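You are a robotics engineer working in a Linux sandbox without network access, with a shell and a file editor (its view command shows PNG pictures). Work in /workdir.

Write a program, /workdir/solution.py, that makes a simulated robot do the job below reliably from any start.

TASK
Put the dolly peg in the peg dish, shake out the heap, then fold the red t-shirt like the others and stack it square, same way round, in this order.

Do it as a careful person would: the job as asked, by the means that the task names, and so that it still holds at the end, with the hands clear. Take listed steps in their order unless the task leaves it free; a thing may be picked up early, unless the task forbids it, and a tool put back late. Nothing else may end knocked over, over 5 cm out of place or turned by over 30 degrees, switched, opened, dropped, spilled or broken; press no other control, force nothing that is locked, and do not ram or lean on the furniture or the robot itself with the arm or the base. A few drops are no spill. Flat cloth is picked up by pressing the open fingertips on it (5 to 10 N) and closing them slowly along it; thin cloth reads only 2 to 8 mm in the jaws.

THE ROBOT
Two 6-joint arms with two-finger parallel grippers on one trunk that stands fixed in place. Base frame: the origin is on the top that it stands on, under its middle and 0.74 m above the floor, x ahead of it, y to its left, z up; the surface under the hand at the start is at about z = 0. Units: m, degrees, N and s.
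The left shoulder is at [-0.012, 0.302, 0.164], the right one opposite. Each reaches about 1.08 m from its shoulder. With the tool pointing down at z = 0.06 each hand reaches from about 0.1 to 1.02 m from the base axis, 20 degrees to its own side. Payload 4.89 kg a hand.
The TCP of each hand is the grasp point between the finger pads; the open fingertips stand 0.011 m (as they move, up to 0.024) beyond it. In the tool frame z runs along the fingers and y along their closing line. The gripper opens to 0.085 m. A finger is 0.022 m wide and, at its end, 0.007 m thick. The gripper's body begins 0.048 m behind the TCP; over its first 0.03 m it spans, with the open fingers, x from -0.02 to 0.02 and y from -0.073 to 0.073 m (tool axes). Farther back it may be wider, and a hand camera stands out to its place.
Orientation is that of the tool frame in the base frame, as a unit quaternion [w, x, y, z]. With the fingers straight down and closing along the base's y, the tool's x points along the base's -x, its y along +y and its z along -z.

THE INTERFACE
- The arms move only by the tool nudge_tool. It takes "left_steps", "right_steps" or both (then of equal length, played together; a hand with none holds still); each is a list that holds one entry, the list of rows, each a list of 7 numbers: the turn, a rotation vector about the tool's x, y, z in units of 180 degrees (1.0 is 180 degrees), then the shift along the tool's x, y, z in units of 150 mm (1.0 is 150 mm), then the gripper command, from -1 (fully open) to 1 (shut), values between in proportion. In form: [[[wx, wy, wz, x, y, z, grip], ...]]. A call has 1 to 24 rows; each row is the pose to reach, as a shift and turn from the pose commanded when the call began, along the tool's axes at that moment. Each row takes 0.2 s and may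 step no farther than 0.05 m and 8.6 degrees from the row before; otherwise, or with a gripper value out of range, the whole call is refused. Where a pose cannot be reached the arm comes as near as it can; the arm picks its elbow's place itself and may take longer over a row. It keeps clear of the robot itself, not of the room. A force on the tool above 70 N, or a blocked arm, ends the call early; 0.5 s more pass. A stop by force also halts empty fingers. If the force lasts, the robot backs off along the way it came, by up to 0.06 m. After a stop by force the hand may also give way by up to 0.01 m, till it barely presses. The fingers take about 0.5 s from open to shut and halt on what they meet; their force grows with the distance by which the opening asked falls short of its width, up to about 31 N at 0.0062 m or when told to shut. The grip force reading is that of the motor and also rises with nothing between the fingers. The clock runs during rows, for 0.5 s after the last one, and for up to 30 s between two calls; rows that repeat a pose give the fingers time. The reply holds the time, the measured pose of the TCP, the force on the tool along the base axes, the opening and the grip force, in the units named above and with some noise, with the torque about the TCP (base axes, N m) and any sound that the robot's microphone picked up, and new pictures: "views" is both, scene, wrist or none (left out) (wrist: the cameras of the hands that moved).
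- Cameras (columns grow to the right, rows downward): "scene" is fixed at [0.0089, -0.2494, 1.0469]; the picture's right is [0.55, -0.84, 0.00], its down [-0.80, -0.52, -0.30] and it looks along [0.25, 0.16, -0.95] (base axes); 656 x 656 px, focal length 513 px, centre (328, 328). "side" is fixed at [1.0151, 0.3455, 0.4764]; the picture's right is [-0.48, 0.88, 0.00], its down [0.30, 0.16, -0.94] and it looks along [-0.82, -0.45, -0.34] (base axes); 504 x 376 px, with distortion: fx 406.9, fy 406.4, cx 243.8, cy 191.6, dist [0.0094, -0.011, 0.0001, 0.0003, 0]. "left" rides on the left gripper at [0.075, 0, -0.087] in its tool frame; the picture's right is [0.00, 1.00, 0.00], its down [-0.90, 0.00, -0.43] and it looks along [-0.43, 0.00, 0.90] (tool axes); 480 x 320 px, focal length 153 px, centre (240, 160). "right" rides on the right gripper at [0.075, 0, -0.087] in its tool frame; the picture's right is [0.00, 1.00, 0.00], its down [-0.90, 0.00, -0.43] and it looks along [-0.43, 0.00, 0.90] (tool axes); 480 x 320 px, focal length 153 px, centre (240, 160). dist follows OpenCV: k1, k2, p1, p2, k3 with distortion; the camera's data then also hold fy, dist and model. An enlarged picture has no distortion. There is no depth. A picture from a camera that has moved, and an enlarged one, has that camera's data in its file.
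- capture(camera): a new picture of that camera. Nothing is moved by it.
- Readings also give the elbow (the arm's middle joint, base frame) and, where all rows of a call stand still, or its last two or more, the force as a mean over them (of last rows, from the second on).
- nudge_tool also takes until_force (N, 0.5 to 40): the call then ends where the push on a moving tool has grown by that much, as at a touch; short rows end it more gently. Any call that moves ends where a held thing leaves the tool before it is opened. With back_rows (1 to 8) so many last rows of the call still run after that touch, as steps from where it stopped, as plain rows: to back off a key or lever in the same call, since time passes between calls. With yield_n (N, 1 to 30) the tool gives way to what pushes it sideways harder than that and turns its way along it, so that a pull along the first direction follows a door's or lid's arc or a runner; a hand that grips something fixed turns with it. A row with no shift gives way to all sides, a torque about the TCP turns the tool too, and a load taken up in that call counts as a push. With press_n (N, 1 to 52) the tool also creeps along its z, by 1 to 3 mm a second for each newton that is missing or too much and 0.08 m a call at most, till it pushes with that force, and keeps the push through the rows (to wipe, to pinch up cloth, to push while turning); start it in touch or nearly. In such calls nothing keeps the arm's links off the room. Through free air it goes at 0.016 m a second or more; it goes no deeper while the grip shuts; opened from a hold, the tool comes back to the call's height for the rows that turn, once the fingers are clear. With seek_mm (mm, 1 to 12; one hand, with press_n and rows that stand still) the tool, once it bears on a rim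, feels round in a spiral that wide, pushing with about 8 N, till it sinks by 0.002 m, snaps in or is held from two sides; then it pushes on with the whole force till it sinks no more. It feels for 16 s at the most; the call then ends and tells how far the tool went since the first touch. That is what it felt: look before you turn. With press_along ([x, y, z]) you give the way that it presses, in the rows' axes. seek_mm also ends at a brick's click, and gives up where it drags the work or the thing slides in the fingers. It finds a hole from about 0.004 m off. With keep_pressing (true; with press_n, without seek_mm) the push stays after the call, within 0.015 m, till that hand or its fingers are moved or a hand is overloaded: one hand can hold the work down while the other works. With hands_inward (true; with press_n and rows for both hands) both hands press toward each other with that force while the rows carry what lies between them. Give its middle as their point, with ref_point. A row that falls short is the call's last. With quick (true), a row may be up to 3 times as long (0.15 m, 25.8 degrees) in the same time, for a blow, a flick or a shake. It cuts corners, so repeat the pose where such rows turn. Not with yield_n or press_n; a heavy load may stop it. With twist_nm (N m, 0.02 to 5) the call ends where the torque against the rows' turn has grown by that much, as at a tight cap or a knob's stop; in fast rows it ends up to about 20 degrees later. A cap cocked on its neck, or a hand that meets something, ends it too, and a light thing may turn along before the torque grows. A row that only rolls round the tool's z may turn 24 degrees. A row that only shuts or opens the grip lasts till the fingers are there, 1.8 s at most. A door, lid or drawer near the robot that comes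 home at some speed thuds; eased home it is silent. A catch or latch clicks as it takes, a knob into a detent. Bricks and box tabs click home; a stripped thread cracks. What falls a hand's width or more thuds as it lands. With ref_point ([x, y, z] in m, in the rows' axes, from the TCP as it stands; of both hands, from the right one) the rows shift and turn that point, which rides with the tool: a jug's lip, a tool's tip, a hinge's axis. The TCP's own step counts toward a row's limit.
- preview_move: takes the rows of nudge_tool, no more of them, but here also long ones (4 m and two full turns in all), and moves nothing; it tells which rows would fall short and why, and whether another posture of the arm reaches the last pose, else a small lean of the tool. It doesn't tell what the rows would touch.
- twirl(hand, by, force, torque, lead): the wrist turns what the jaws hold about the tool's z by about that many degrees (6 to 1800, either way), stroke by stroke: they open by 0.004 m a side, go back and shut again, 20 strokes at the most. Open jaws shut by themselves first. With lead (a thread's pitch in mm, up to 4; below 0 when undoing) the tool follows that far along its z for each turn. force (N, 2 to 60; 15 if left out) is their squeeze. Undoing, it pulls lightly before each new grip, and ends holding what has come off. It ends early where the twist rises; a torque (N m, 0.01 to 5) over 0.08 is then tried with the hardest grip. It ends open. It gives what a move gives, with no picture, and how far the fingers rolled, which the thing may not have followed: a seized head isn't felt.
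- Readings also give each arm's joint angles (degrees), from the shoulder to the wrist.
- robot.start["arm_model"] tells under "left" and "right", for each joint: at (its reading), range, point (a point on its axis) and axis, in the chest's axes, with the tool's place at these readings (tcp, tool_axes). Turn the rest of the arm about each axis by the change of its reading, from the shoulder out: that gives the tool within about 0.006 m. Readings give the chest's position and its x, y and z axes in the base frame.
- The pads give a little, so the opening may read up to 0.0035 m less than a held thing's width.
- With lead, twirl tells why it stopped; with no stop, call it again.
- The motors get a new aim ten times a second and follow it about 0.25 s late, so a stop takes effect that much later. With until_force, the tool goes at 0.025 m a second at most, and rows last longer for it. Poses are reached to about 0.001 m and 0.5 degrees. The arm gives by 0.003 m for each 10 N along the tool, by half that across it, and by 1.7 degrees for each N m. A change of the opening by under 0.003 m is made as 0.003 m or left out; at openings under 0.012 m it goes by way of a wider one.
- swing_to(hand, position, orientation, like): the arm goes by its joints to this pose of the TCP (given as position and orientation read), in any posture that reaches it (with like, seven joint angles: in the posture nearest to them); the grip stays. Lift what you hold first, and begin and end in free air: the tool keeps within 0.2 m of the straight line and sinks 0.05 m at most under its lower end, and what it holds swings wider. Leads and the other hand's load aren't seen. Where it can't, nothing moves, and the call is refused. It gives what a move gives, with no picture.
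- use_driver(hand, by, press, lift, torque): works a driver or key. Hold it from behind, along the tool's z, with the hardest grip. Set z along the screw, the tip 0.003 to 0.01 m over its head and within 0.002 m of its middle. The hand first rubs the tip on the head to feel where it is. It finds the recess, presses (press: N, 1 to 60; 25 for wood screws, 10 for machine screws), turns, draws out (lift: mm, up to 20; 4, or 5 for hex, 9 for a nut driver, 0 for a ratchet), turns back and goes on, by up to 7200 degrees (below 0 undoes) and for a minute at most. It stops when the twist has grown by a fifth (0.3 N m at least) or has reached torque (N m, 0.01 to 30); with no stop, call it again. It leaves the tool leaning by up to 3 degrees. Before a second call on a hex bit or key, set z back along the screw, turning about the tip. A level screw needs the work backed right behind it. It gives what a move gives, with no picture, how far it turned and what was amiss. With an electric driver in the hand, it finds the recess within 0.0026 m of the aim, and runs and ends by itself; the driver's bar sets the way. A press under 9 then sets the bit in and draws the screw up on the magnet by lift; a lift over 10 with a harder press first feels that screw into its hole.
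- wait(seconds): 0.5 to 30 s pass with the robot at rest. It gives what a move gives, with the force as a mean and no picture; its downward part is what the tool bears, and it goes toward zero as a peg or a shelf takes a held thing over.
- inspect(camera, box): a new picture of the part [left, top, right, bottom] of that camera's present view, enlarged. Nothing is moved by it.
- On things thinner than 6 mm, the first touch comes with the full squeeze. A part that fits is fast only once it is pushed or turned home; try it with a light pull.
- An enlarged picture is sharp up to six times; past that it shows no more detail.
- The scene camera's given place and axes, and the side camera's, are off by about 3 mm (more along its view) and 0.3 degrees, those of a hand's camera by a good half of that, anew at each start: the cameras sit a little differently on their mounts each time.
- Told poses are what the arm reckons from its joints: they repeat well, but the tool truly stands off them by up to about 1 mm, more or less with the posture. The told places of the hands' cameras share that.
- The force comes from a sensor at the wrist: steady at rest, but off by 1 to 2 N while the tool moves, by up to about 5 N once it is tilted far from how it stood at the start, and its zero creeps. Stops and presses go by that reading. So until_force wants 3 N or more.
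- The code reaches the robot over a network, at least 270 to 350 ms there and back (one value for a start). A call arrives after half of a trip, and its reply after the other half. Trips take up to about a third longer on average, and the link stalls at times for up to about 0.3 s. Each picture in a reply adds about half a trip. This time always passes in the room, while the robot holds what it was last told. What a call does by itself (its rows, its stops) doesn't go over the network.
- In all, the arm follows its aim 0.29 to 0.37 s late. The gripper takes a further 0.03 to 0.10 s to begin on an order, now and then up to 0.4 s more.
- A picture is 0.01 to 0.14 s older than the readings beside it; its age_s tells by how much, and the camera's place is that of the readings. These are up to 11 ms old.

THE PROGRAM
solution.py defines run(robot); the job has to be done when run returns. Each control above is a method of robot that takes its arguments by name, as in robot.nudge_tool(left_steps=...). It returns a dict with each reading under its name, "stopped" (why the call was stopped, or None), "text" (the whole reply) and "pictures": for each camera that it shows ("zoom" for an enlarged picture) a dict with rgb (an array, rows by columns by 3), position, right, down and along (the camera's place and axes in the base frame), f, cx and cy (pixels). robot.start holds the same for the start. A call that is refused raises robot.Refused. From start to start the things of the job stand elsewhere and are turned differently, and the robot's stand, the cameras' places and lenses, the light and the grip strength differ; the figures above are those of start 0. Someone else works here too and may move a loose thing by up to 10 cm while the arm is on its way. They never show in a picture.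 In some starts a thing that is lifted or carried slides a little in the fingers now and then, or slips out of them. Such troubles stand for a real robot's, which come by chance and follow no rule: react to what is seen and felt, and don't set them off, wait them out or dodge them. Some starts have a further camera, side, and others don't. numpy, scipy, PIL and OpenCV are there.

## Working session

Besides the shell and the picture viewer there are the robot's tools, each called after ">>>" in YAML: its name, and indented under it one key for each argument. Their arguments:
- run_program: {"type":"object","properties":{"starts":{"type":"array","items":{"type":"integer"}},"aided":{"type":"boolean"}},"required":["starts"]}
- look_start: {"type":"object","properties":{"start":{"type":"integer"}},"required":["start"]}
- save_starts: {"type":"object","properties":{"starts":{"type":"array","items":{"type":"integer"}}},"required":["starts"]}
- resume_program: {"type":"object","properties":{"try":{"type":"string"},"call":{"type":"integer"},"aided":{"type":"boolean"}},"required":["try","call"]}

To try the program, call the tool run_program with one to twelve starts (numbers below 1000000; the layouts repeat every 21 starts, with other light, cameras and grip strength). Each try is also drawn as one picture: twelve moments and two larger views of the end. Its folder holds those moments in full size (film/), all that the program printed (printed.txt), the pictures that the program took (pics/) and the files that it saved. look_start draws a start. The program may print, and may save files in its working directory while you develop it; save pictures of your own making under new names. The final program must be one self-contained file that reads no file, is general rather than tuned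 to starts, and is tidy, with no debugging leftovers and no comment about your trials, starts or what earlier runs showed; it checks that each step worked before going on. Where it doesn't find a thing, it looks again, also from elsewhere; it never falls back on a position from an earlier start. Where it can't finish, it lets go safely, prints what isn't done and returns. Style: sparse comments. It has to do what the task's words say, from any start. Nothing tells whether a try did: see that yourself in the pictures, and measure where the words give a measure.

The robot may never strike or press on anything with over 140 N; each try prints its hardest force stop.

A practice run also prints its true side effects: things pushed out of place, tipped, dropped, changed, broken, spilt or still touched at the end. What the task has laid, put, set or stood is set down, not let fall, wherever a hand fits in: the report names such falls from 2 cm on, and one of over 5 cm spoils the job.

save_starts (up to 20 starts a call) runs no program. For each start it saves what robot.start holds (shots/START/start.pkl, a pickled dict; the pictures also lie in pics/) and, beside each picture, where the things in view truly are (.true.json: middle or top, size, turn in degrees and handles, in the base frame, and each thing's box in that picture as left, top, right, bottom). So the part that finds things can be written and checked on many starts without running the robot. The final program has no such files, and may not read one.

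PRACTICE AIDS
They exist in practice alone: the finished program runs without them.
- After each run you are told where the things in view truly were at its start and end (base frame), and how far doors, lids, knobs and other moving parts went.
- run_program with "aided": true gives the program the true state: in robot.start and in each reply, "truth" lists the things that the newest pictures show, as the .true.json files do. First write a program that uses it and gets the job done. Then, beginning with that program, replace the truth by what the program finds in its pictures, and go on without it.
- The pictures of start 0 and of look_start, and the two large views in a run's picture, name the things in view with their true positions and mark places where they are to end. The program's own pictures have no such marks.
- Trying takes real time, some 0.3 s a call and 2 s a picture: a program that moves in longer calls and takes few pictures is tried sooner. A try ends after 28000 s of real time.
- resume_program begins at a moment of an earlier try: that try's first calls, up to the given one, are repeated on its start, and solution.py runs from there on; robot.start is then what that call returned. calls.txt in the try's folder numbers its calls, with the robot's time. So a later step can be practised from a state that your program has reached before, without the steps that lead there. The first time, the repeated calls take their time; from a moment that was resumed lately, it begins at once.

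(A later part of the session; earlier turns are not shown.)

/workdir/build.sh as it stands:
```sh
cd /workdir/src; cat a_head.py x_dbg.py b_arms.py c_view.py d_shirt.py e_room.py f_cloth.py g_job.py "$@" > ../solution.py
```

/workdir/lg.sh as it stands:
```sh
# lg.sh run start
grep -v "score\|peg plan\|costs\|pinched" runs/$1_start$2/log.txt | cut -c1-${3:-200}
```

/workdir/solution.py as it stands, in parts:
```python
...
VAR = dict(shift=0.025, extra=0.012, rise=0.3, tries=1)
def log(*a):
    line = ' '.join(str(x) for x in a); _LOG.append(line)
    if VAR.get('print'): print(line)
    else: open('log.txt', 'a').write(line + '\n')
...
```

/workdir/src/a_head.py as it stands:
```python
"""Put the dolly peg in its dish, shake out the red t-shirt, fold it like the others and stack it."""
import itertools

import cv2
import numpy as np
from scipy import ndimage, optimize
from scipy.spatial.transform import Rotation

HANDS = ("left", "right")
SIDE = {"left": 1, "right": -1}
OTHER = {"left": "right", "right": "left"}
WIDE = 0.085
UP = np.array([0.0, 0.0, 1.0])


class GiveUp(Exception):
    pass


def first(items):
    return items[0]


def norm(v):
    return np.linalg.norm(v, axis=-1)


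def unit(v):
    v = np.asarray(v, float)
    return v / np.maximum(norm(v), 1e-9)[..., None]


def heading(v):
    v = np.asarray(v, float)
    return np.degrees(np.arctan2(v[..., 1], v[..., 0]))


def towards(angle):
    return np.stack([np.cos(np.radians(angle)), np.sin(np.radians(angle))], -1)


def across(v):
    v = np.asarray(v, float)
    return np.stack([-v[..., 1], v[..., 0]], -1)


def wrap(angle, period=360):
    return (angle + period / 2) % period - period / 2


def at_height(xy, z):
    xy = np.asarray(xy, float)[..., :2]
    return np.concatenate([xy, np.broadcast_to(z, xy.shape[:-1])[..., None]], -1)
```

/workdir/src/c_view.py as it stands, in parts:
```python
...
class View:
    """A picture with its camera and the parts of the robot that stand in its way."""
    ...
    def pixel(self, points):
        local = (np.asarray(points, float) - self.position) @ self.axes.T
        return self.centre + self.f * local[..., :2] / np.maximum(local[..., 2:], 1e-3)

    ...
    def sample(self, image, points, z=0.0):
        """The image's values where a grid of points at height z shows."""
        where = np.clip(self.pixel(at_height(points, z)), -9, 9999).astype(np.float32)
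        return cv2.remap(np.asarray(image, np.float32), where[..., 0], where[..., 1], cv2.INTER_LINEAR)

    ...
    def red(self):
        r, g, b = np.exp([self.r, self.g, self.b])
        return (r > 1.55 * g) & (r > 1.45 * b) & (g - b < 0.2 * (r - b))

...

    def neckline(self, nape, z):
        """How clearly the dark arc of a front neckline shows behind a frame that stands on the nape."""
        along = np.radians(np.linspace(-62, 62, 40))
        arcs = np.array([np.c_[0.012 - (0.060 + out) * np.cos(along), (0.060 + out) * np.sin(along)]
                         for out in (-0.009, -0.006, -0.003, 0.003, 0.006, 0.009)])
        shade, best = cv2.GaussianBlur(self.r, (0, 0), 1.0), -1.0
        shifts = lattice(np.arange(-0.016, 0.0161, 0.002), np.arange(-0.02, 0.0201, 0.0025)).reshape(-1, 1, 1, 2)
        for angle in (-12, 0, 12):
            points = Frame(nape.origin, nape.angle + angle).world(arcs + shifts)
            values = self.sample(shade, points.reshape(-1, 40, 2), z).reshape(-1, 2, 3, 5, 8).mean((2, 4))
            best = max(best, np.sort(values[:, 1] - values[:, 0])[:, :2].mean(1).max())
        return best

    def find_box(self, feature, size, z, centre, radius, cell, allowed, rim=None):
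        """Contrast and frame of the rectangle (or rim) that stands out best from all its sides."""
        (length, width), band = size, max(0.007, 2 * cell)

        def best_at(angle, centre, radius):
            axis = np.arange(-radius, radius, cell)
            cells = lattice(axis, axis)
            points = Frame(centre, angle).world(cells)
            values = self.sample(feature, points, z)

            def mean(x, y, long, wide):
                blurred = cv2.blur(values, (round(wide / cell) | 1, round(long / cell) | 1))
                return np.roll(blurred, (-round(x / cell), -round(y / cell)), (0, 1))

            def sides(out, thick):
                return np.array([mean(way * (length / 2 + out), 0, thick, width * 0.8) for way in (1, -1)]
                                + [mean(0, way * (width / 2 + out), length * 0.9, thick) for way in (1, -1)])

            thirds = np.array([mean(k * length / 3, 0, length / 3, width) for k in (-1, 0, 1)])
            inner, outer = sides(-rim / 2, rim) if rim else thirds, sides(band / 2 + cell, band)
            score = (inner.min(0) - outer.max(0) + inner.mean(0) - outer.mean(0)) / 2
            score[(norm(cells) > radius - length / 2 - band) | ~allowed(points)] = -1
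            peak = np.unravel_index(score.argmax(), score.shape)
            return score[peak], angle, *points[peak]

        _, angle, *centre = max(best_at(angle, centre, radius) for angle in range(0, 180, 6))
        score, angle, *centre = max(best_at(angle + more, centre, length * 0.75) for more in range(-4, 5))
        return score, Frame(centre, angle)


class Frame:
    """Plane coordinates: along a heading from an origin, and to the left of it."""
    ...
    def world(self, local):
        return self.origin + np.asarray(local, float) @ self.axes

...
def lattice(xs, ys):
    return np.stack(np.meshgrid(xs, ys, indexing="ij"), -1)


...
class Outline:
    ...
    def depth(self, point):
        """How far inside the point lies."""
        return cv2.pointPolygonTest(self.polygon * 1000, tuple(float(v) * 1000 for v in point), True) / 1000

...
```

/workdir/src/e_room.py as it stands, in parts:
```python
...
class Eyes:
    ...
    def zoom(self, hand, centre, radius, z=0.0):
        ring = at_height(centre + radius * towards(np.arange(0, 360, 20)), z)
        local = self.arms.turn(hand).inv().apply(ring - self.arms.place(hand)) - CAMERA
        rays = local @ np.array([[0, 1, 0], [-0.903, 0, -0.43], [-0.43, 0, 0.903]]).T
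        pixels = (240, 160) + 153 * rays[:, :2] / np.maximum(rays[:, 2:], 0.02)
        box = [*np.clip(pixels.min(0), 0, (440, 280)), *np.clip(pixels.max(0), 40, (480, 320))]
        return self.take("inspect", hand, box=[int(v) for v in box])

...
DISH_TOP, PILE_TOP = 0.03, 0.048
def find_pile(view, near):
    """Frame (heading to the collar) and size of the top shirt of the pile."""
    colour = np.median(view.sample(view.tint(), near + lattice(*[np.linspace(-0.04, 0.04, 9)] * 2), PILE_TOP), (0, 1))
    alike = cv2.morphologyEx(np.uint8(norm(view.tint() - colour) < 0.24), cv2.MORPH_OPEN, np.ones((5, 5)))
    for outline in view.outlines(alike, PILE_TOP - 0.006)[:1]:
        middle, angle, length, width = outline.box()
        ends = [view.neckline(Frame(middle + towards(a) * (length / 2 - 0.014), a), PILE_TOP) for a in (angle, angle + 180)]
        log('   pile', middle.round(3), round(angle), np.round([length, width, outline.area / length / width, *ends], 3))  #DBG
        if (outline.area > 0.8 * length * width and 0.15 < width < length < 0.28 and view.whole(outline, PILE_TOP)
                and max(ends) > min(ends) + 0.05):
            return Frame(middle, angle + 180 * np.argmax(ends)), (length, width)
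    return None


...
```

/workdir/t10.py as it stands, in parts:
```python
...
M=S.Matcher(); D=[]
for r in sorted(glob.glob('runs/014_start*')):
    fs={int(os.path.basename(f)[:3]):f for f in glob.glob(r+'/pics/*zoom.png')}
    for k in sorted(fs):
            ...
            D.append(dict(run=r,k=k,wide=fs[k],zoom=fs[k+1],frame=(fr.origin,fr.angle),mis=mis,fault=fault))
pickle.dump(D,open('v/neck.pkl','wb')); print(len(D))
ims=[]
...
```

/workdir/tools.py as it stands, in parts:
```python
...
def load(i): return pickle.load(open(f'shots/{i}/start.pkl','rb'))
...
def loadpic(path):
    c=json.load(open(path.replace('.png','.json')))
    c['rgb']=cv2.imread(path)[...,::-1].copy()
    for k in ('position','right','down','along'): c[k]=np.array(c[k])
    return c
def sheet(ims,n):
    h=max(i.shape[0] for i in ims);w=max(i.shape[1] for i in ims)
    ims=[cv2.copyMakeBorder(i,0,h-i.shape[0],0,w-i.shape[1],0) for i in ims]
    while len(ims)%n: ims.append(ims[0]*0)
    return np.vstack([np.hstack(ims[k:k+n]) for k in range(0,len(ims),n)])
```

View /workdir/v/a.jpg

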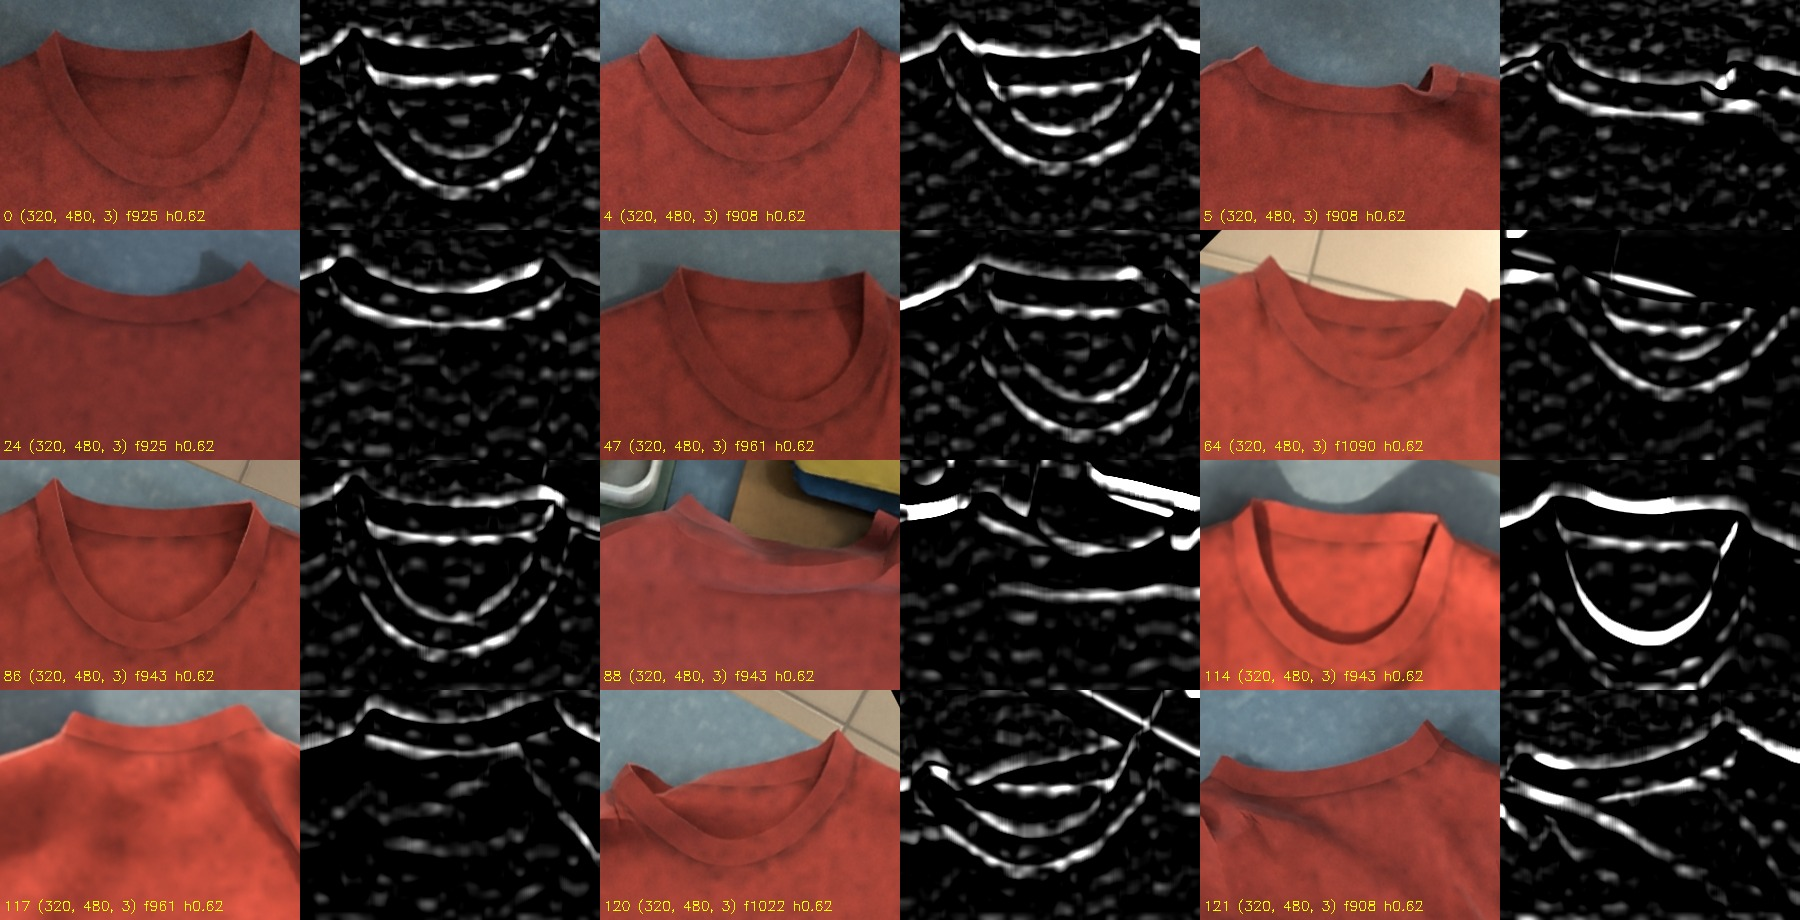

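```bash
cd /workdir && python3 - <<'E'
p='src/c_view.py'; s=open(p).read()
old=s[s.index("    def neckline(self"):s.index("    def find_box(self")]
new='''    def neckline(self, nape, z, cloth):
        """How clearly the bowed seam of a front neckline shows on the cloth, behind a frame that stands on the nape."""
        grid = nape.world(lattice(np.arange(-0.11, 0.035, 0.001), np.arange(-0.06, 0.0601, 0.001)))
        shade = ndimage.gaussian_filter(self.sample(self.r, grid, z), (0.5, 1.2))
        deep = ndimage.distance_transform_edt(ndimage.binary_fill_holes(self.sample(cloth, grid, z) > 0.5)) > 21
        lines = np.minimum(ndimage.grey_closing(shade, (9, 1)) - shade, 0.1) * deep
        lines = ndimage.maximum_filter(lines, (3, 1))
        aside, best = np.arange(-35, 35), 0.0
        for bend, slope in itertools.product((0.008, 0.011, 0.014, 0.018), np.arange(-0.3, 0.31, 0.1)):
            rows = np.round(bend * aside ** 2 + slope * aside).astype(int) + 10
            arcs = np.array([lines[row:row + 95, k:k + 52] for k, row in enumerate(rows)])
            best = max(best, np.sort(arcs.reshape(5, 14, -1).mean(1), 0)[:2].mean(0).max())
        return best

'''
s=s.replace(old,new); open(p,'w').write(s)
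p='src/e_room.py'; s=open(p).read()
s=s.replace("(length / 2 - 0.014), a), PILE_TOP) for","(length / 2 - 0.014), a), PILE_TOP, alike) for"); open(p,'w').write(s)
E
sh build.sh; cat > t11.py <<'E'
import pickle,cv2,numpy as np,sys,glob,time
from tools import *
import solution as S
S.VAR['print']=1
D=pickle.load(open('v/neck.pkl','rb'))
front={0,2,4,6,8,10,12,14,16,18,20,22,23,25,27,29,31,33,35,37,39,41,43,45,47,48,50,52,54,56,58,60,62,64,66,69,71,73,75,77,79,80,82,84,86,87,91,107,114,116,118,120,122}
R=[];t=time.time()
for i,d in enumerate(D):
    v=S.View(loadpic(d['zoom'])); fr=S.Frame(*d['frame'])
    R.append((round(float(v.neckline(S.Frame(fr.world(S.NAPE),fr.angle),0.004,v.red())),3),i))
print(time.time()-t)
print('front',sorted(r for r in R if r[1] in front)[:20]); print('back',sorted(r for r in R if r[1] not in front)[::-1][:20])
import json
for r in sorted(glob.glob('runs/014_start*')):
    L=[l for l in open(r+'/log.txt') if 'pile [' in l][0]; near=np.array(L.split('[')[1].split(']')[0].split(),float)
    f=sorted(glob.glob(r+'/pics/*zoom.png'))
    f=[x for x in f if x.replace('zoom','scene')[:-10][:-3]+'%03d_scene.png'%(int(x[-12:-9])+1) not in glob.glob(r+'/pics/*')][0]
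    S.find_pile(S.View(loadpic(f)),near)
E
python3 t11.py
```

```text
2.5705573558807373
front [(0.06, 118), (0.072, 62), (0.074, 71), (0.074, 86), (0.075, 18), (0.075, 64), (0.075, 69), (0.076, 56), (0.076, 66), (0.076, 73), (0.076, 75), (0.076, 77), (0.077, 4), (0.077, 20), (0.078, 14), (0.078, 25), (0.078, 79), (0.078, 84), (0.079, 33), (0.079, 35)]
back [(0.091, 90), (0.079, 119), (0.073, 46), (0.07, 89), (0.061, 88), (0.049, 1), (0.029, 92), (0.029, 53), (0.029, 49), (0.028, 123), (0.028, 112), (0.028, 28), (0.026, 121), (0.026, 117), (0.026, 83), (0.026, 38), (0.026, 32), (0.026, 3), (0.025, 44), (0.025, 24)]
   pile [0.315 0.232] 39 [0.301 0.173 0.726 0.028 0.   ]
   pile [ 0.321 -0.282] 168 [0.173 0.162 0.707 0.033 0.042]
   pile [ 0.212 -0.26 ] 145 [0.219 0.181 0.907 0.067 0.016]
   pile [-0.004 -0.164] 66 [0.209 0.149 0.618 0.085 0.021]
   pile [ 0.    -0.178] 157 [0.275 0.176 0.751 0.021 0.009]
   pile [ 0.222 -0.253] 132 [0.219 0.18  0.91  0.061 0.012]
   pile [ 0.083 -0.07 ] 135 [0.278 0.188 0.648 0.096 0.01 ]
   pile [0.274 0.035] 53 [0.112 0.052 0.763 0.    0.   ]
   pile [ 0.573 -0.261] 90 [0.179 0.162 0.745 0.018 0.013]
   pile [0.376 0.061] 44 [0.181 0.174 0.74  0.009 0.012]
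   pile [ 0.439 -0.35 ] 4 [0.303 0.174 0.72  0.022 0.025]
   pile [ 0.42 -0.21] 1 [0.222 0.177 0.909 0.013 0.052]
```

```bash
cd /workdir && python3 - <<'E'
p='src/c_view.py'; s=open(p).read()
old=s[s.index("        deep = ndimage.distance"):s.index("    def find_box(self")]
new='''        depth = ndimage.distance_transform_edt(ndimage.binary_fill_holes(self.sample(cloth, grid, z) > 0.5))
        lines = ndimage.maximum_filter(np.minimum(ndimage.grey_closing(shade, (9, 1)) - shade, 0.1) * (depth > 21), (3, 1))
        aside, best = np.arange(-35, 35), 0.0
        for bend, slope in itertools.product((0.008, 0.011, 0.014, 0.018), np.arange(-0.3, 0.31, 0.1)):
            rows = np.round(bend * aside ** 2 + slope * aside).astype(int) + 10
            arcs = np.array([lines[row:row + 95, k:k + 52] for k, row in enumerate(rows)]) * (depth[10:105, 35:87] > 35)
            best = max(best, np.sort(arcs.reshape(5, 14, -1).mean(1), 0)[:2].mean(0).max())
        return best

'''
s=s.replace(old,new); open(p,'w').write(s)
p='t11.py'; s=open(p).read()
s=s[:s.index("    f=sorted(glob")]+'''    for f in sorted(glob.glob(r+'/pics/*zoom.png'))[1:6]:
        v=S.View(loadpic(f))
        if np.abs(v.pixel(S.at_height(near,0.048))-v.size/2).max()<40 and v.f>250 and int(f[-12:-9])<13: S.find_pile(v,near)
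'''
open(p,'w').write(s)
E
sh build.sh; python3 t11.py
```

```text
2.9514358043670654
front [(0.06, 118), (0.072, 62), (0.074, 71), (0.074, 86), (0.075, 18), (0.075, 64), (0.075, 69), (0.076, 56), (0.076, 66), (0.076, 73), (0.076, 75), (0.076, 77), (0.077, 4), (0.077, 20), (0.078, 14), (0.078, 25), (0.078, 79), (0.078, 84), (0.079, 33), (0.079, 35)]
back [(0.079, 119), (0.073, 46), (0.031, 1), (0.029, 92), (0.029, 89), (0.029, 53), (0.029, 49), (0.028, 123), (0.028, 112), (0.028, 28), (0.026, 121), (0.026, 117), (0.026, 83), (0.026, 38), (0.026, 32), (0.026, 3), (0.025, 44), (0.025, 24), (0.024, 108), (0.024, 94)]
   pile [0.114 0.194] 173 [0.216 0.178 0.916 0.017 0.07 ]
   pile [ 0.555 -0.204] 2 [0.218 0.179 0.908 0.017 0.07 ]
   pile [ 0.212 -0.26 ] 145 [0.219 0.181 0.907 0.067 0.016]
   pile [ 0.21  -0.258] 145 [0.218 0.182 0.902 0.063 0.012]
   pile [ 0.276 -0.224] 136 [0.218 0.181 0.909 0.068 0.014]
   pile [ 0.248 -0.228] 142 [0.217 0.18  0.907 0.069 0.019]
   pile [ 0.222 -0.253] 132 [0.219 0.18  0.91  0.061 0.012]
   pile [ 0.224 -0.247] 133 [0.218 0.175 0.864 0.056 0.017]
   pile [ 0.29  -0.191] 136 [0.22  0.181 0.907 0.061 0.016]
   pile [0.481 0.087] 138 [0.219 0.179 0.913 0.066 0.015]
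   pile [ 0.603 -0.26 ] 179 [0.218 0.179 0.912 0.065 0.013]
   pile [0.394 0.043] 134 [0.218 0.179 0.918 0.063 0.017]
   pile [ 0.604 -0.162] 5 [0.216 0.18  0.905 0.014 0.065]
   pile [ 0.425 -0.211] 179 [0.218 0.179 0.912 0.066 0.017]
```

```bash
cd /workdir && cat > t12.py <<'E'
import pickle,cv2,numpy as np,sys
from tools import *
import solution as S
from scipy import ndimage
D=pickle.load(open('v/neck.pkl','rb'))
ims=[]
for i in [46,119,118]:
    d=D[i]; v=S.View(loadpic(d['zoom'])); fr=S.Frame(*d['frame'])
    g=fr.world(S.lattice(0.418+np.arange(0.035,-0.11,-0.0005),np.arange(0.06,-0.06,-0.0005)))
    im=np.dstack([v.sample(v.rgb[...,c],g,0.004) for c in (2,1,0)]).astype(np.uint8)
    sh=v.sample(v.r,g,0.004); sh=ndimage.gaussian_filter(sh,(1,3))
    ridge=ndimage.grey_closing(sh,(17,1))-sh
    ims+= [im,cv2.cvtColor(np.uint8(np.clip(ridge*1500,0,255)),8),cv2.cvtColor(np.uint8(v.sample(v.red(),g,0.004)*255),8),cv2.resize(cv2.imread(d['wide']),(360,240))]
cv2.imwrite('v/a.jpg',sheet(ims,4),[1,92])
E
python3 t12.py
```

```text
(no output)
```

View /workdir/v/a.jpg

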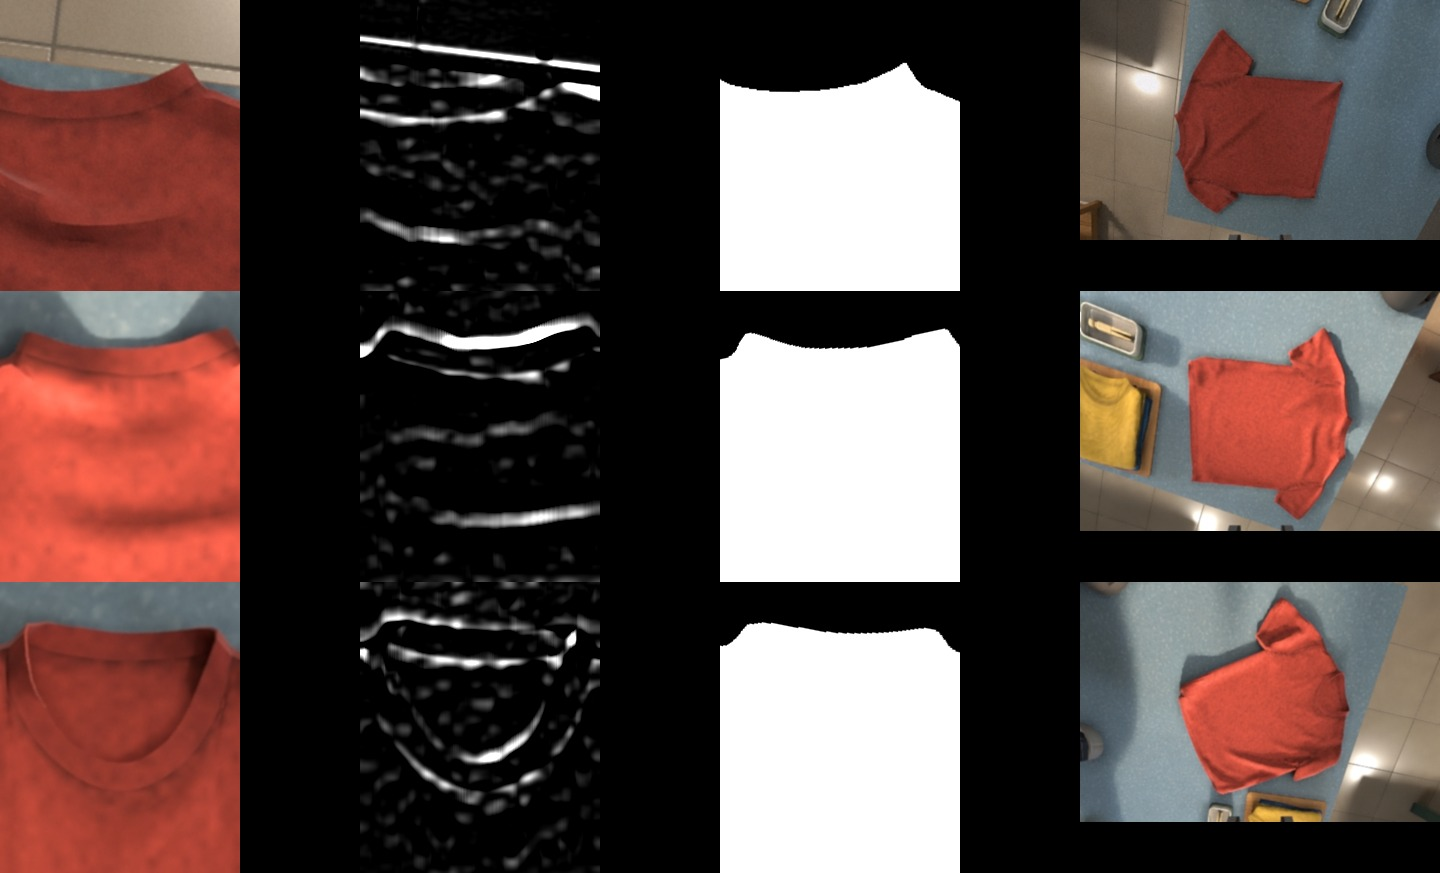

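```bash
cd /workdir && python3 - <<'E'
p='src/c_view.py'; s=open(p).read()
old=s[s.index("        grid = nape.world(lattice(np.arange(-0.11"):s.index("    def find_box(self")]
new='''        grid = nape.world(lattice(np.arange(-110, 45), np.arange(-75, 75)) / 1000)
        shade = ndimage.gaussian_filter(self.sample(self.r, grid, z), 0.8)
        depth = ndimage.distance_transform_edt(ndimage.binary_fill_holes(self.sample(cloth, grid, z) > 0.5))
        lines = ndimage.maximum_filter(np.minimum(ndimage.grey_closing(shade, (7, 7)) - shade, 0.1) * (depth > 18), 2)
        aside, best = np.arange(-45, 45), 0.0
        for bend, slope in itertools.product(np.arange(0.008, 0.0181, 0.002), np.arange(-0.3, 0.31, 0.075)):
            rows = np.round(bend * aside ** 2 + slope * aside).astype(int) + 10
            arcs = np.array([lines[row:row + 90, k:k + 60] for k, row in enumerate(rows)]) * (depth[10:100, 45:105] > 35)
            best = max(best, np.sort(arcs.reshape(6, 15, -1).mean(1), 0)[:3].mean(0).max())
        return best

'''
s=s.replace(old,new); open(p,'w').write(s)
E
sh build.sh; python3 t11.py
```

```text
6.617001533508301
front [(0.066, 118), (0.072, 64), (0.073, 66), (0.074, 62), (0.074, 75), (0.074, 77), (0.074, 114), (0.075, 69), (0.075, 71), (0.075, 73), (0.075, 79), (0.076, 14), (0.076, 18), (0.077, 20), (0.077, 29), (0.077, 82), (0.078, 22), (0.078, 25), (0.078, 27), (0.078, 33)]
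back [(0.049, 46), (0.036, 119), (0.029, 92), (0.028, 5), (0.028, 1), (0.027, 121), (0.027, 88), (0.027, 49), (0.027, 3), (0.026, 53), (0.026, 38), (0.026, 32), (0.026, 15), (0.025, 123), (0.025, 112), (0.025, 94), (0.025, 90), (0.025, 89), (0.025, 57), (0.025, 51)]
   pile [0.114 0.194] 173 [0.216 0.178 0.916 0.018 0.06 ]
   pile [ 0.555 -0.204] 2 [0.218 0.179 0.908 0.015 0.064]
   pile [ 0.212 -0.26 ] 145 [0.219 0.181 0.907 0.065 0.017]
   pile [ 0.21  -0.258] 145 [0.218 0.182 0.902 0.06  0.015]
   pile [ 0.276 -0.224] 136 [0.218 0.181 0.909 0.063 0.013]
   pile [ 0.248 -0.228] 142 [0.217 0.18  0.907 0.061 0.018]
   pile [ 0.222 -0.253] 132 [0.219 0.18  0.91  0.058 0.013]
   pile [ 0.224 -0.247] 133 [0.218 0.175 0.864 0.055 0.015]
   pile [ 0.29  -0.191] 136 [0.22  0.181 0.907 0.053 0.014]
   pile [0.481 0.087] 138 [0.219 0.179 0.913 0.06  0.016]
   pile [ 0.603 -0.26 ] 179 [0.218 0.179 0.912 0.062 0.016]
   pile [0.394 0.043] 134 [0.218 0.179 0.918 0.057 0.018]
   pile [ 0.604 -0.162] 5 [0.216 0.18  0.905 0.015 0.061]
   pile [ 0.425 -0.211] 179 [0.218 0.179 0.912 0.057 0.015]
```

```bash
cd /workdir && grep -v "plan" runs/014_start5/log.txt | head -24 | cut -c1-150; for s in 1 17 20; do echo == $s; grep -B3 STOP runs/014_start$s/log.txt | cut -c1-520; done; for s in 6 10; do echo == $s;  tail -12 runs/014_start$s/log.txt | cut -c1-420; done
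```

```text
   pile [0.394 0.043] 134 [0.218 0.179 0.916 0.163 0.008]
   dish score 0.13 [0.277 0.272] 112.0
   dish score 0.41 [0.269 0.273] 114.0
   dish score 0.26 [0.271 0.272] 113.0
   peg score 0.08 [0.293 0.221] 30.0
   peg score 0.35 [0.138 0.117] 92.0
   peg score 0.55 [0.134 0.116] 92.0
   peg grasp [ 0.135  0.117  0.002 92.     0.     0.     0.034] 0.016
   dish score 0.53 [0.272 0.273] 113.0
   peg down [  0.273   0.274   0.013 113.      0.      0.      0.   ] 0.016
   dish score 0.23 [0.271 0.272] 112.0
   peg score 0.16 [0.268 0.282] 109.0
   peg score 0.18 [0.276 0.268] 114.0
   peg score 0.17 [0.27  0.278] 113.0
   peg grasp [  0.27    0.279   0.027 -67.      0.      0.      0.034] 0.016
   dish score 0.59 [0.271 0.275] 113.0
   peg down [  0.271   0.275   0.026 -67.      0.      0.      0.   ] 0.016
   dish score 0.23 [0.272 0.273] 112.0
   peg score 0.14 [0.279 0.254] 119.0
   peg score 0.19 [0.277 0.265] 114.0
   peg score 0.19 [0.282 0.253] 106.0
   peg grasp [  0.283   0.253   0.027 -74.      0.      0.      0.034] 0.0
   dish score 0.22 [0.272 0.274] 112.0
   peg score 0.14 [0.274 0.282] 108.0
== 1
ends [123, 138, 13, 5]
   costs [18.  6. 30. 32.]
lay [0.42 0.14] 41 0.489 -> [0.32 0.27] 157.5 -1 68
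   STOP stopped in row 7 (right hand): the force on the tool passed its limit at 70 N (the readings are from after the stop); the commanded pose is now the measured one [] {'left': ([0.61, 0.3, 0.0, 31.2, 0.0, 0.0, 0.0], [0.61, 0.3, 0.0, 31.2, 0.0, 0.0, 0.04]), 'right': ([0.24, -0.02, 0.0, 82.98, 0.0, 0.0, 0.0], [0.24, -0.02, -0.0, 82.98, 0.0, 0.0, 0.04])} gap 0.230
== 17
ends [3, 1, 129, 130]
   costs [19.  4. 25. 11.]
lay [0.44 0.23] 82 0.432 -> [0.38 0.23] 165.0 -1 75
   STOP stopped in row 7 (left hand): the force on the tool passed its limit at 70 N (the readings are from after the stop); the commanded pose is now the measured one [] {'left': ([0.48, 0.44, 0.0, 94.07, 0.0, 0.0, 0.0], [0.48, 0.44, 0.0, 94.07, 0.0, 0.0, 0.04]), 'right': ([0.41, 0.02, 0.0, 79.24, 0.0, 0.0, 0.0], [0.41, 0.02, 0.0, 79.24, 0.0, 0.0, 0.04])} gap 0.279
--
   fit 0.38 flat 1.73 fault 0.118 [  0.51   0.24  86.44 269.95  -0.  ]
   costs [ 4.  9. 27. 32.]
trail left [0.476 0.441] [ 0.41 -0.09] [0.48 0.44]
   STOP stopped in row 7 (left hand): the force on the tool passed its limit at 70 N (the readings are from after the stop); the commanded pose is now the measured one [] {'left': ([0.48, 0.44, 0.0, 102.8, 0.0, 0.0, 0.0], [0.48, 0.44, 0.0, 102.8, 0.0, 0.0, 0.04])} gap 0.419
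--
   costs [  36.  627.  599. 1140.]
lay [0.63 0.31] -44 0.249 -> [0.66 0.03] 322.5 1 52
   pinched {'left': ([0.717, 0.22, 0.002], [-61.0, 0.0, 0.0], 0.0024, 6.3), 'right': ([0.54, 0.393, 0.01], [-27.0, 37.0, -5.0], 0.0015, 6.7)}
   STOP stopped in row 20 (right hand): the held thing left the tool; the commanded pose is now the measured one [] {'left': ([0.41, 0.38, 0.43, 29.04, 0.0, 0.0, 0.0], [0.49, 0.31, 0.41, -1.15, 0.0, 0.0, 0.0]), 'right': ([0.25, 0.21, 0.43, 62.88, 1.38, 2.38, 0.0], [0.33, 0.25, 0.4, 33.24, 13.04, 10.97, 0.0])} gap 0.055
== 20
lay [0.35 0.11] -35 0.254 -> [0.78 0.32] 337.5 1 68
   pinched {'left': ([0.457, 0.035, 0.029], [-59.0, 0.0, 0.0], 0.0, -0.1), 'right': ([0.249, 0.183, 0.011], [-14.0, 6.0, 10.0], 0.0019, 7.4)}
   DROPPED [0.0, 0.0019]
   STOP stopped in row 8 (left hand): the force on the tool passed its limit at 70 N (the readings are from after the stop); the commanded pose is now the measured one [] {'right': ([0.24, -0.78, 0.29, -66.79, 0.69, 1.19, 0.04], [0.41, -0.02, 0.2, -23.74, 12.57, 13.35, 0.04]), 'left': ([0.46, 0.03, 0.18, -59.11, 0.0, 0.0, 0.04], [0.46, 0.03, 0.18, -58.77, -15.32, -4.96, 0.04])} gap -0.001
--
lay [0.35 0.11] -35 0.252 -> [0.78 0.32] 337.5 1 68
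   pinched {'left': ([0.455, 0.043, 0.026], [-54.0, -6.0, -10.0], 0.0, 0.4), 'right': ([0.247, 0.181, 0.011], [-12.0, 0.0, 0.0], 0.0033, 8.3)}
   DROPPED [0.0, 0.0033]
   STOP stopped in row 8 (right hand): the force on the tool passed its limit at 77 N (the readings are from after the stop); the commanded pose is now the measured one [] {'right': ([0.24, -0.78, 0.29, -116.55, 0.0, 0.0, 0.04], [0.41, -0.01, 0.2, -29.05, 7.59, 5.5, 0.04]), 'left': ([0.46, 0.04, 0.18, -54.09, -5.5, -9.53, 0.04], [0.46, 0.03, 0.18, -52.51, -16.08, -2.71, 0.04])} gap -0.005
--
lay [0.33 0.1 ] -29 0.251 -> [0.78 0.32] 337.5 1 68
   pinched {'left': ([0.437, 0.038, 0.02], [-51.0, -11.0, 0.0], 0.0, 0.0), 'right': ([0.223, 0.165, 0.003], [-6.0, 0.0, 0.0], 0.0, 6.0)}
   DROPPED [0.0, 0.0]
   STOP stopped in row 8 (left hand): the force on the tool passed its limit at 96 N (the readings are from after the stop) (hand on the other arm); the commanded pose is now the measured one [] {'right': ([0.24, -0.78, 0.29, -110.55, 0.0, 0.0, 0.04], [0.38, -0.02, 0.2, -21.81, 1.31, 5.58, 0.04]), 'left': ([0.44, 0.04, 0.18, -51.24, -11.0, 0.0, 0.04], [0.45, 0.03, 0.18, -47.91, -13.0, -5.79, 0.04])} gap -0.007
--
   costs [545.  63. 536.  27.]
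lay [ 0.14 -0.21] -31 0.275 -> [0.43 0.52] 150.0 -1 60
   pinched {'left': ([0.261, -0.284, 0.002], [-30.0, 0.0, 0.0], 0.0022, 8.0), 'right': ([0.036, -0.135, 0.004], [-30.0, 13.0, -4.0], 0.0037, 7.1)}
   STOP None [] {'left': ([0.91, 0.41, 0.48, 61.0, 31.87, -0.14, 0.0], [0.92, 0.4, 0.48, 59.96, 32.32, -1.19, 0.0]), 'right': ([0.77, 0.17, 0.48, 61.0, 34.68, 28.52, 0.0], [0.79, 0.15, 0.47, 59.44, 34.55, 28.11, 0.0])} gap 0.180
--
lay [0.51 0.52] 76 0.445 -> [0.71 0.41] 352.5 1 82
   pinched {'left': ([0.561, 0.732, 0.005], [59.0, 0.0, 0.0], 0.0078, 6.9), 'right': ([0.454, 0.3, 0.002], [83.0, 0.0, 0.0], 0.0037, 7.7)}
   stretched 0.487
   STOP stopped in row 14 (right hand): the force on the tool passed its limit at 70 N (the readings are from after the stop); the commanded pose is now the measured one [] {'left': ([0.74, 0.65, 0.01, 64.94, 0.0, 0.0, 0.0], [0.72, 0.65, 0.03, 64.94, 0.0, 0.0, 0.0]), 'right': ([0.68, 0.17, 0.01, 89.6, 0.0, 0.0, 0.0], [0.65, 0.17, 0.03, 89.6, 0.0, 0.0, 0.0])} gap 0.311
== 6
   pinched {'right': ([0.244, 0.273, 0.002], [-41.0, 0.0, 0.0], 0.0028, 7.8)}
see 346 [ 0.539  0.254 97.012  0.435  0.341] 0.111 [(0.75, 0.045)]
   edges [[0.137, 0.099, 0.08, 0.083, 0.087], [-0.157, -0.157, -0.159, -0.244, -0.224]]
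   costs [ 4.  1. 75. 22.]
fold -1 left [ 0.297 -0.232]
   pinched {'left': ([0.673, 0.387, 0.002], [69.0, 0.0, 0.0], 0.0035, 6.8)}
see 362 [  0.446   0.242 104.552   0.434   0.201] 0.069 [(0.47, 0.034)]
   edges [[0.136, 0.105, 0.093, 0.1, 0.11], [-0.064, -0.063, -0.061, -0.059, -0.058]]
   costs [110.  91. 180. 177.]
stack [0.406 0.427] 204 width 0.120 length 0.408 off -0.000
   pinched {'left': ([0.352, 0.401, 0.004], [16.0, -3.0, -11.0], 0.0038, 5.9), 'right': ([0.46, 0.452, 0.005], [196.0, -7.0, 21.0], 0.0, 6.6)}
   DROPPED [0.0038, 0.0]
== 10
see 374 [  0.564   0.103 127.677   0.397   0.303] 0.097 [(0.67, 0.033)]
   edges [[-0.034, 0.176, 0.102, 0.091, 0.086], [-0.11, -0.123, -0.132, -0.187, -0.187]]
   costs [54.  3.  5.  1.]
fold -1 right [ 0.312 -0.188]
   pinched {'right': ([0.522, -0.079, 0.003], [-57.0, 0.0, 0.0], 0.0027, 8.6)}
see 390 [  0.588   0.125 135.159   0.39    0.274] 0.073 [(0.51, 0.043)]
   edges [[-0.016, 0.176, 0.106, 0.103, 0.103], [-0.069, -0.075, -0.073, -0.072, -0.079]]
   costs [84. 24. 95. 23.]
stack [0.729 0.007] 46 width 0.148 length 0.389 off -0.004
   pinched {'left': ([0.78, 0.059, 0.002], [53.0, -12.0, -6.0], 0.0032, 7.9), 'right': ([0.679, -0.046, -0.002], [53.0, 2.0, 13.0], 0.0024, 4.7)}
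see 435 [  0.198  -0.256 132.308   0.234   0.181] 0.023 [(0.26, 0.117)]
stacked [ 0.013  0.011 -0.02   0.01 ] collar -0.013 fill 0.54
```

```bash
cd /workdir && cat > t13.py <<'E'
import glob,cv2,sys,os
from tools import *
ims=[]
for s in sys.argv[2].split(','):
    r=f'runs/{sys.argv[1]}_start{s}'
    fs=sorted(glob.glob(r+'/pics/*zoom.png'))[-int(sys.argv[3]):]
    for f in fs:
        im=cv2.imread(f); k=300/max(im.shape[:2]); im=cv2.resize(im,None,fx=k,fy=k,interpolation=cv2.INTER_AREA)
        cv2.putText(im,s+':'+os.path.basename(f)[:3],(3,14),0,.5,(0,255,255),1); ims.append(im)
cv2.imwrite('v/a.jpg',sheet(ims,int(sys.argv[3])),[1,88])
E
python3 t13.py 014 1,3,6,8,10,12,17 6
```

```text
(no output)
```

View /workdir/v/a.jpg

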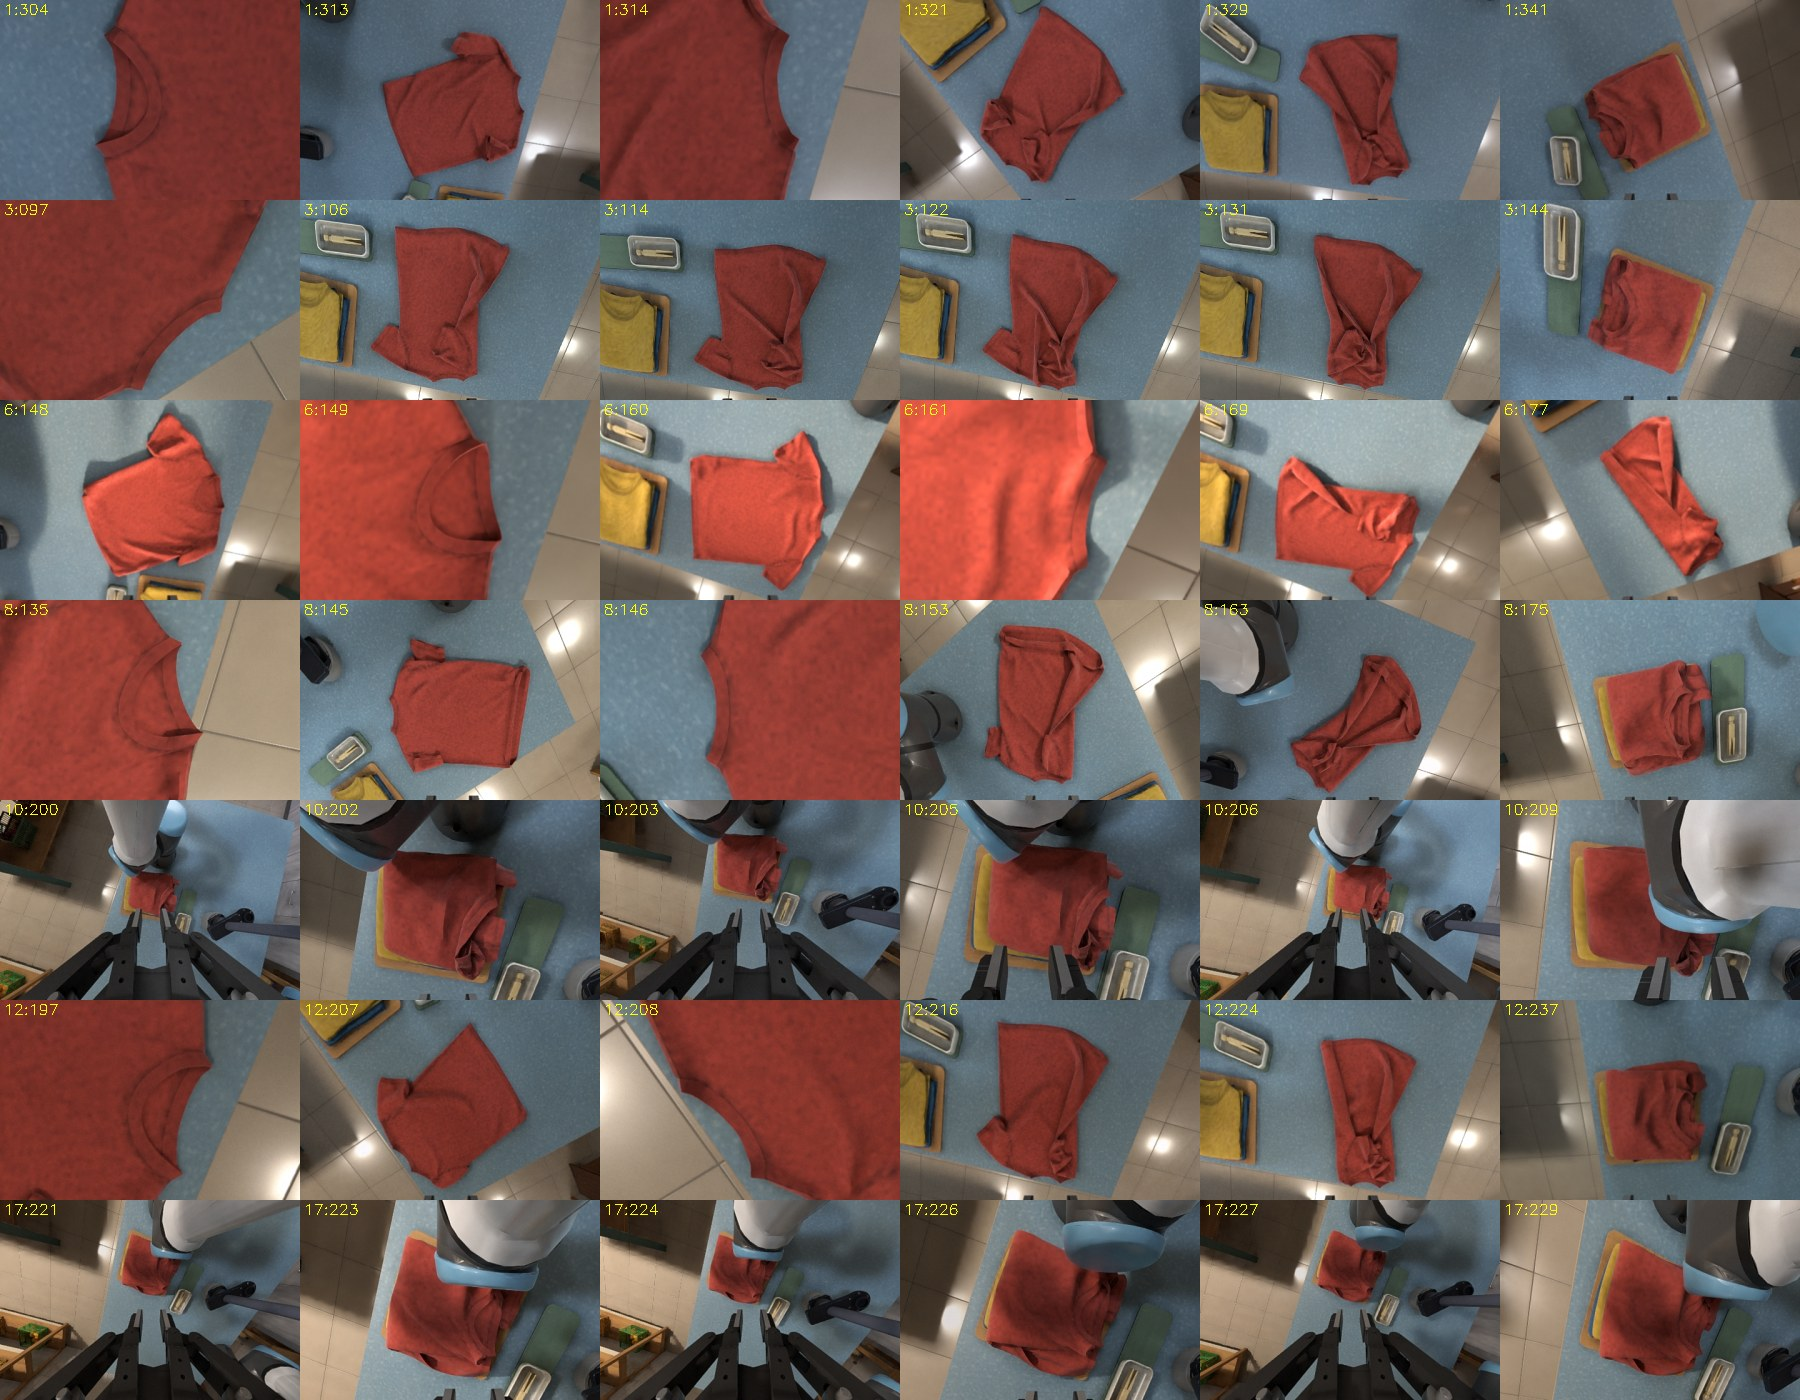

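```bash
cd /workdir && cat > t12.py <<'E'
import pickle,cv2,numpy as np,sys
from tools import *
import solution as S
D=pickle.load(open('v/neck.pkl','rb'))
ims=[]
for i in list(range(0,16))+list(range(22,34))+list(range(39,51))+list(range(58,70))+list(range(112,124))+[84,85]:
    d=D[i]; v=S.View(loadpic(d['wide'])); fr=S.Frame(*d['frame'])
    g=fr.world(S.lattice(np.arange(0.46,-0.03,-0.003),np.arange(0.255,-0.255,-0.003)))
    im=np.dstack([v.sample(v.rgb[...,c],g,0.004) for c in (2,1,0)]).astype(np.uint8)
    cv2.putText(im,f'{i}',(3,155),0,.45,(0,255,255),1); ims.append(im)
cv2.imwrite('v/a.jpg',sheet(ims,11),[1,92])
E
python3 t12.py
```

```text
(no output)
```

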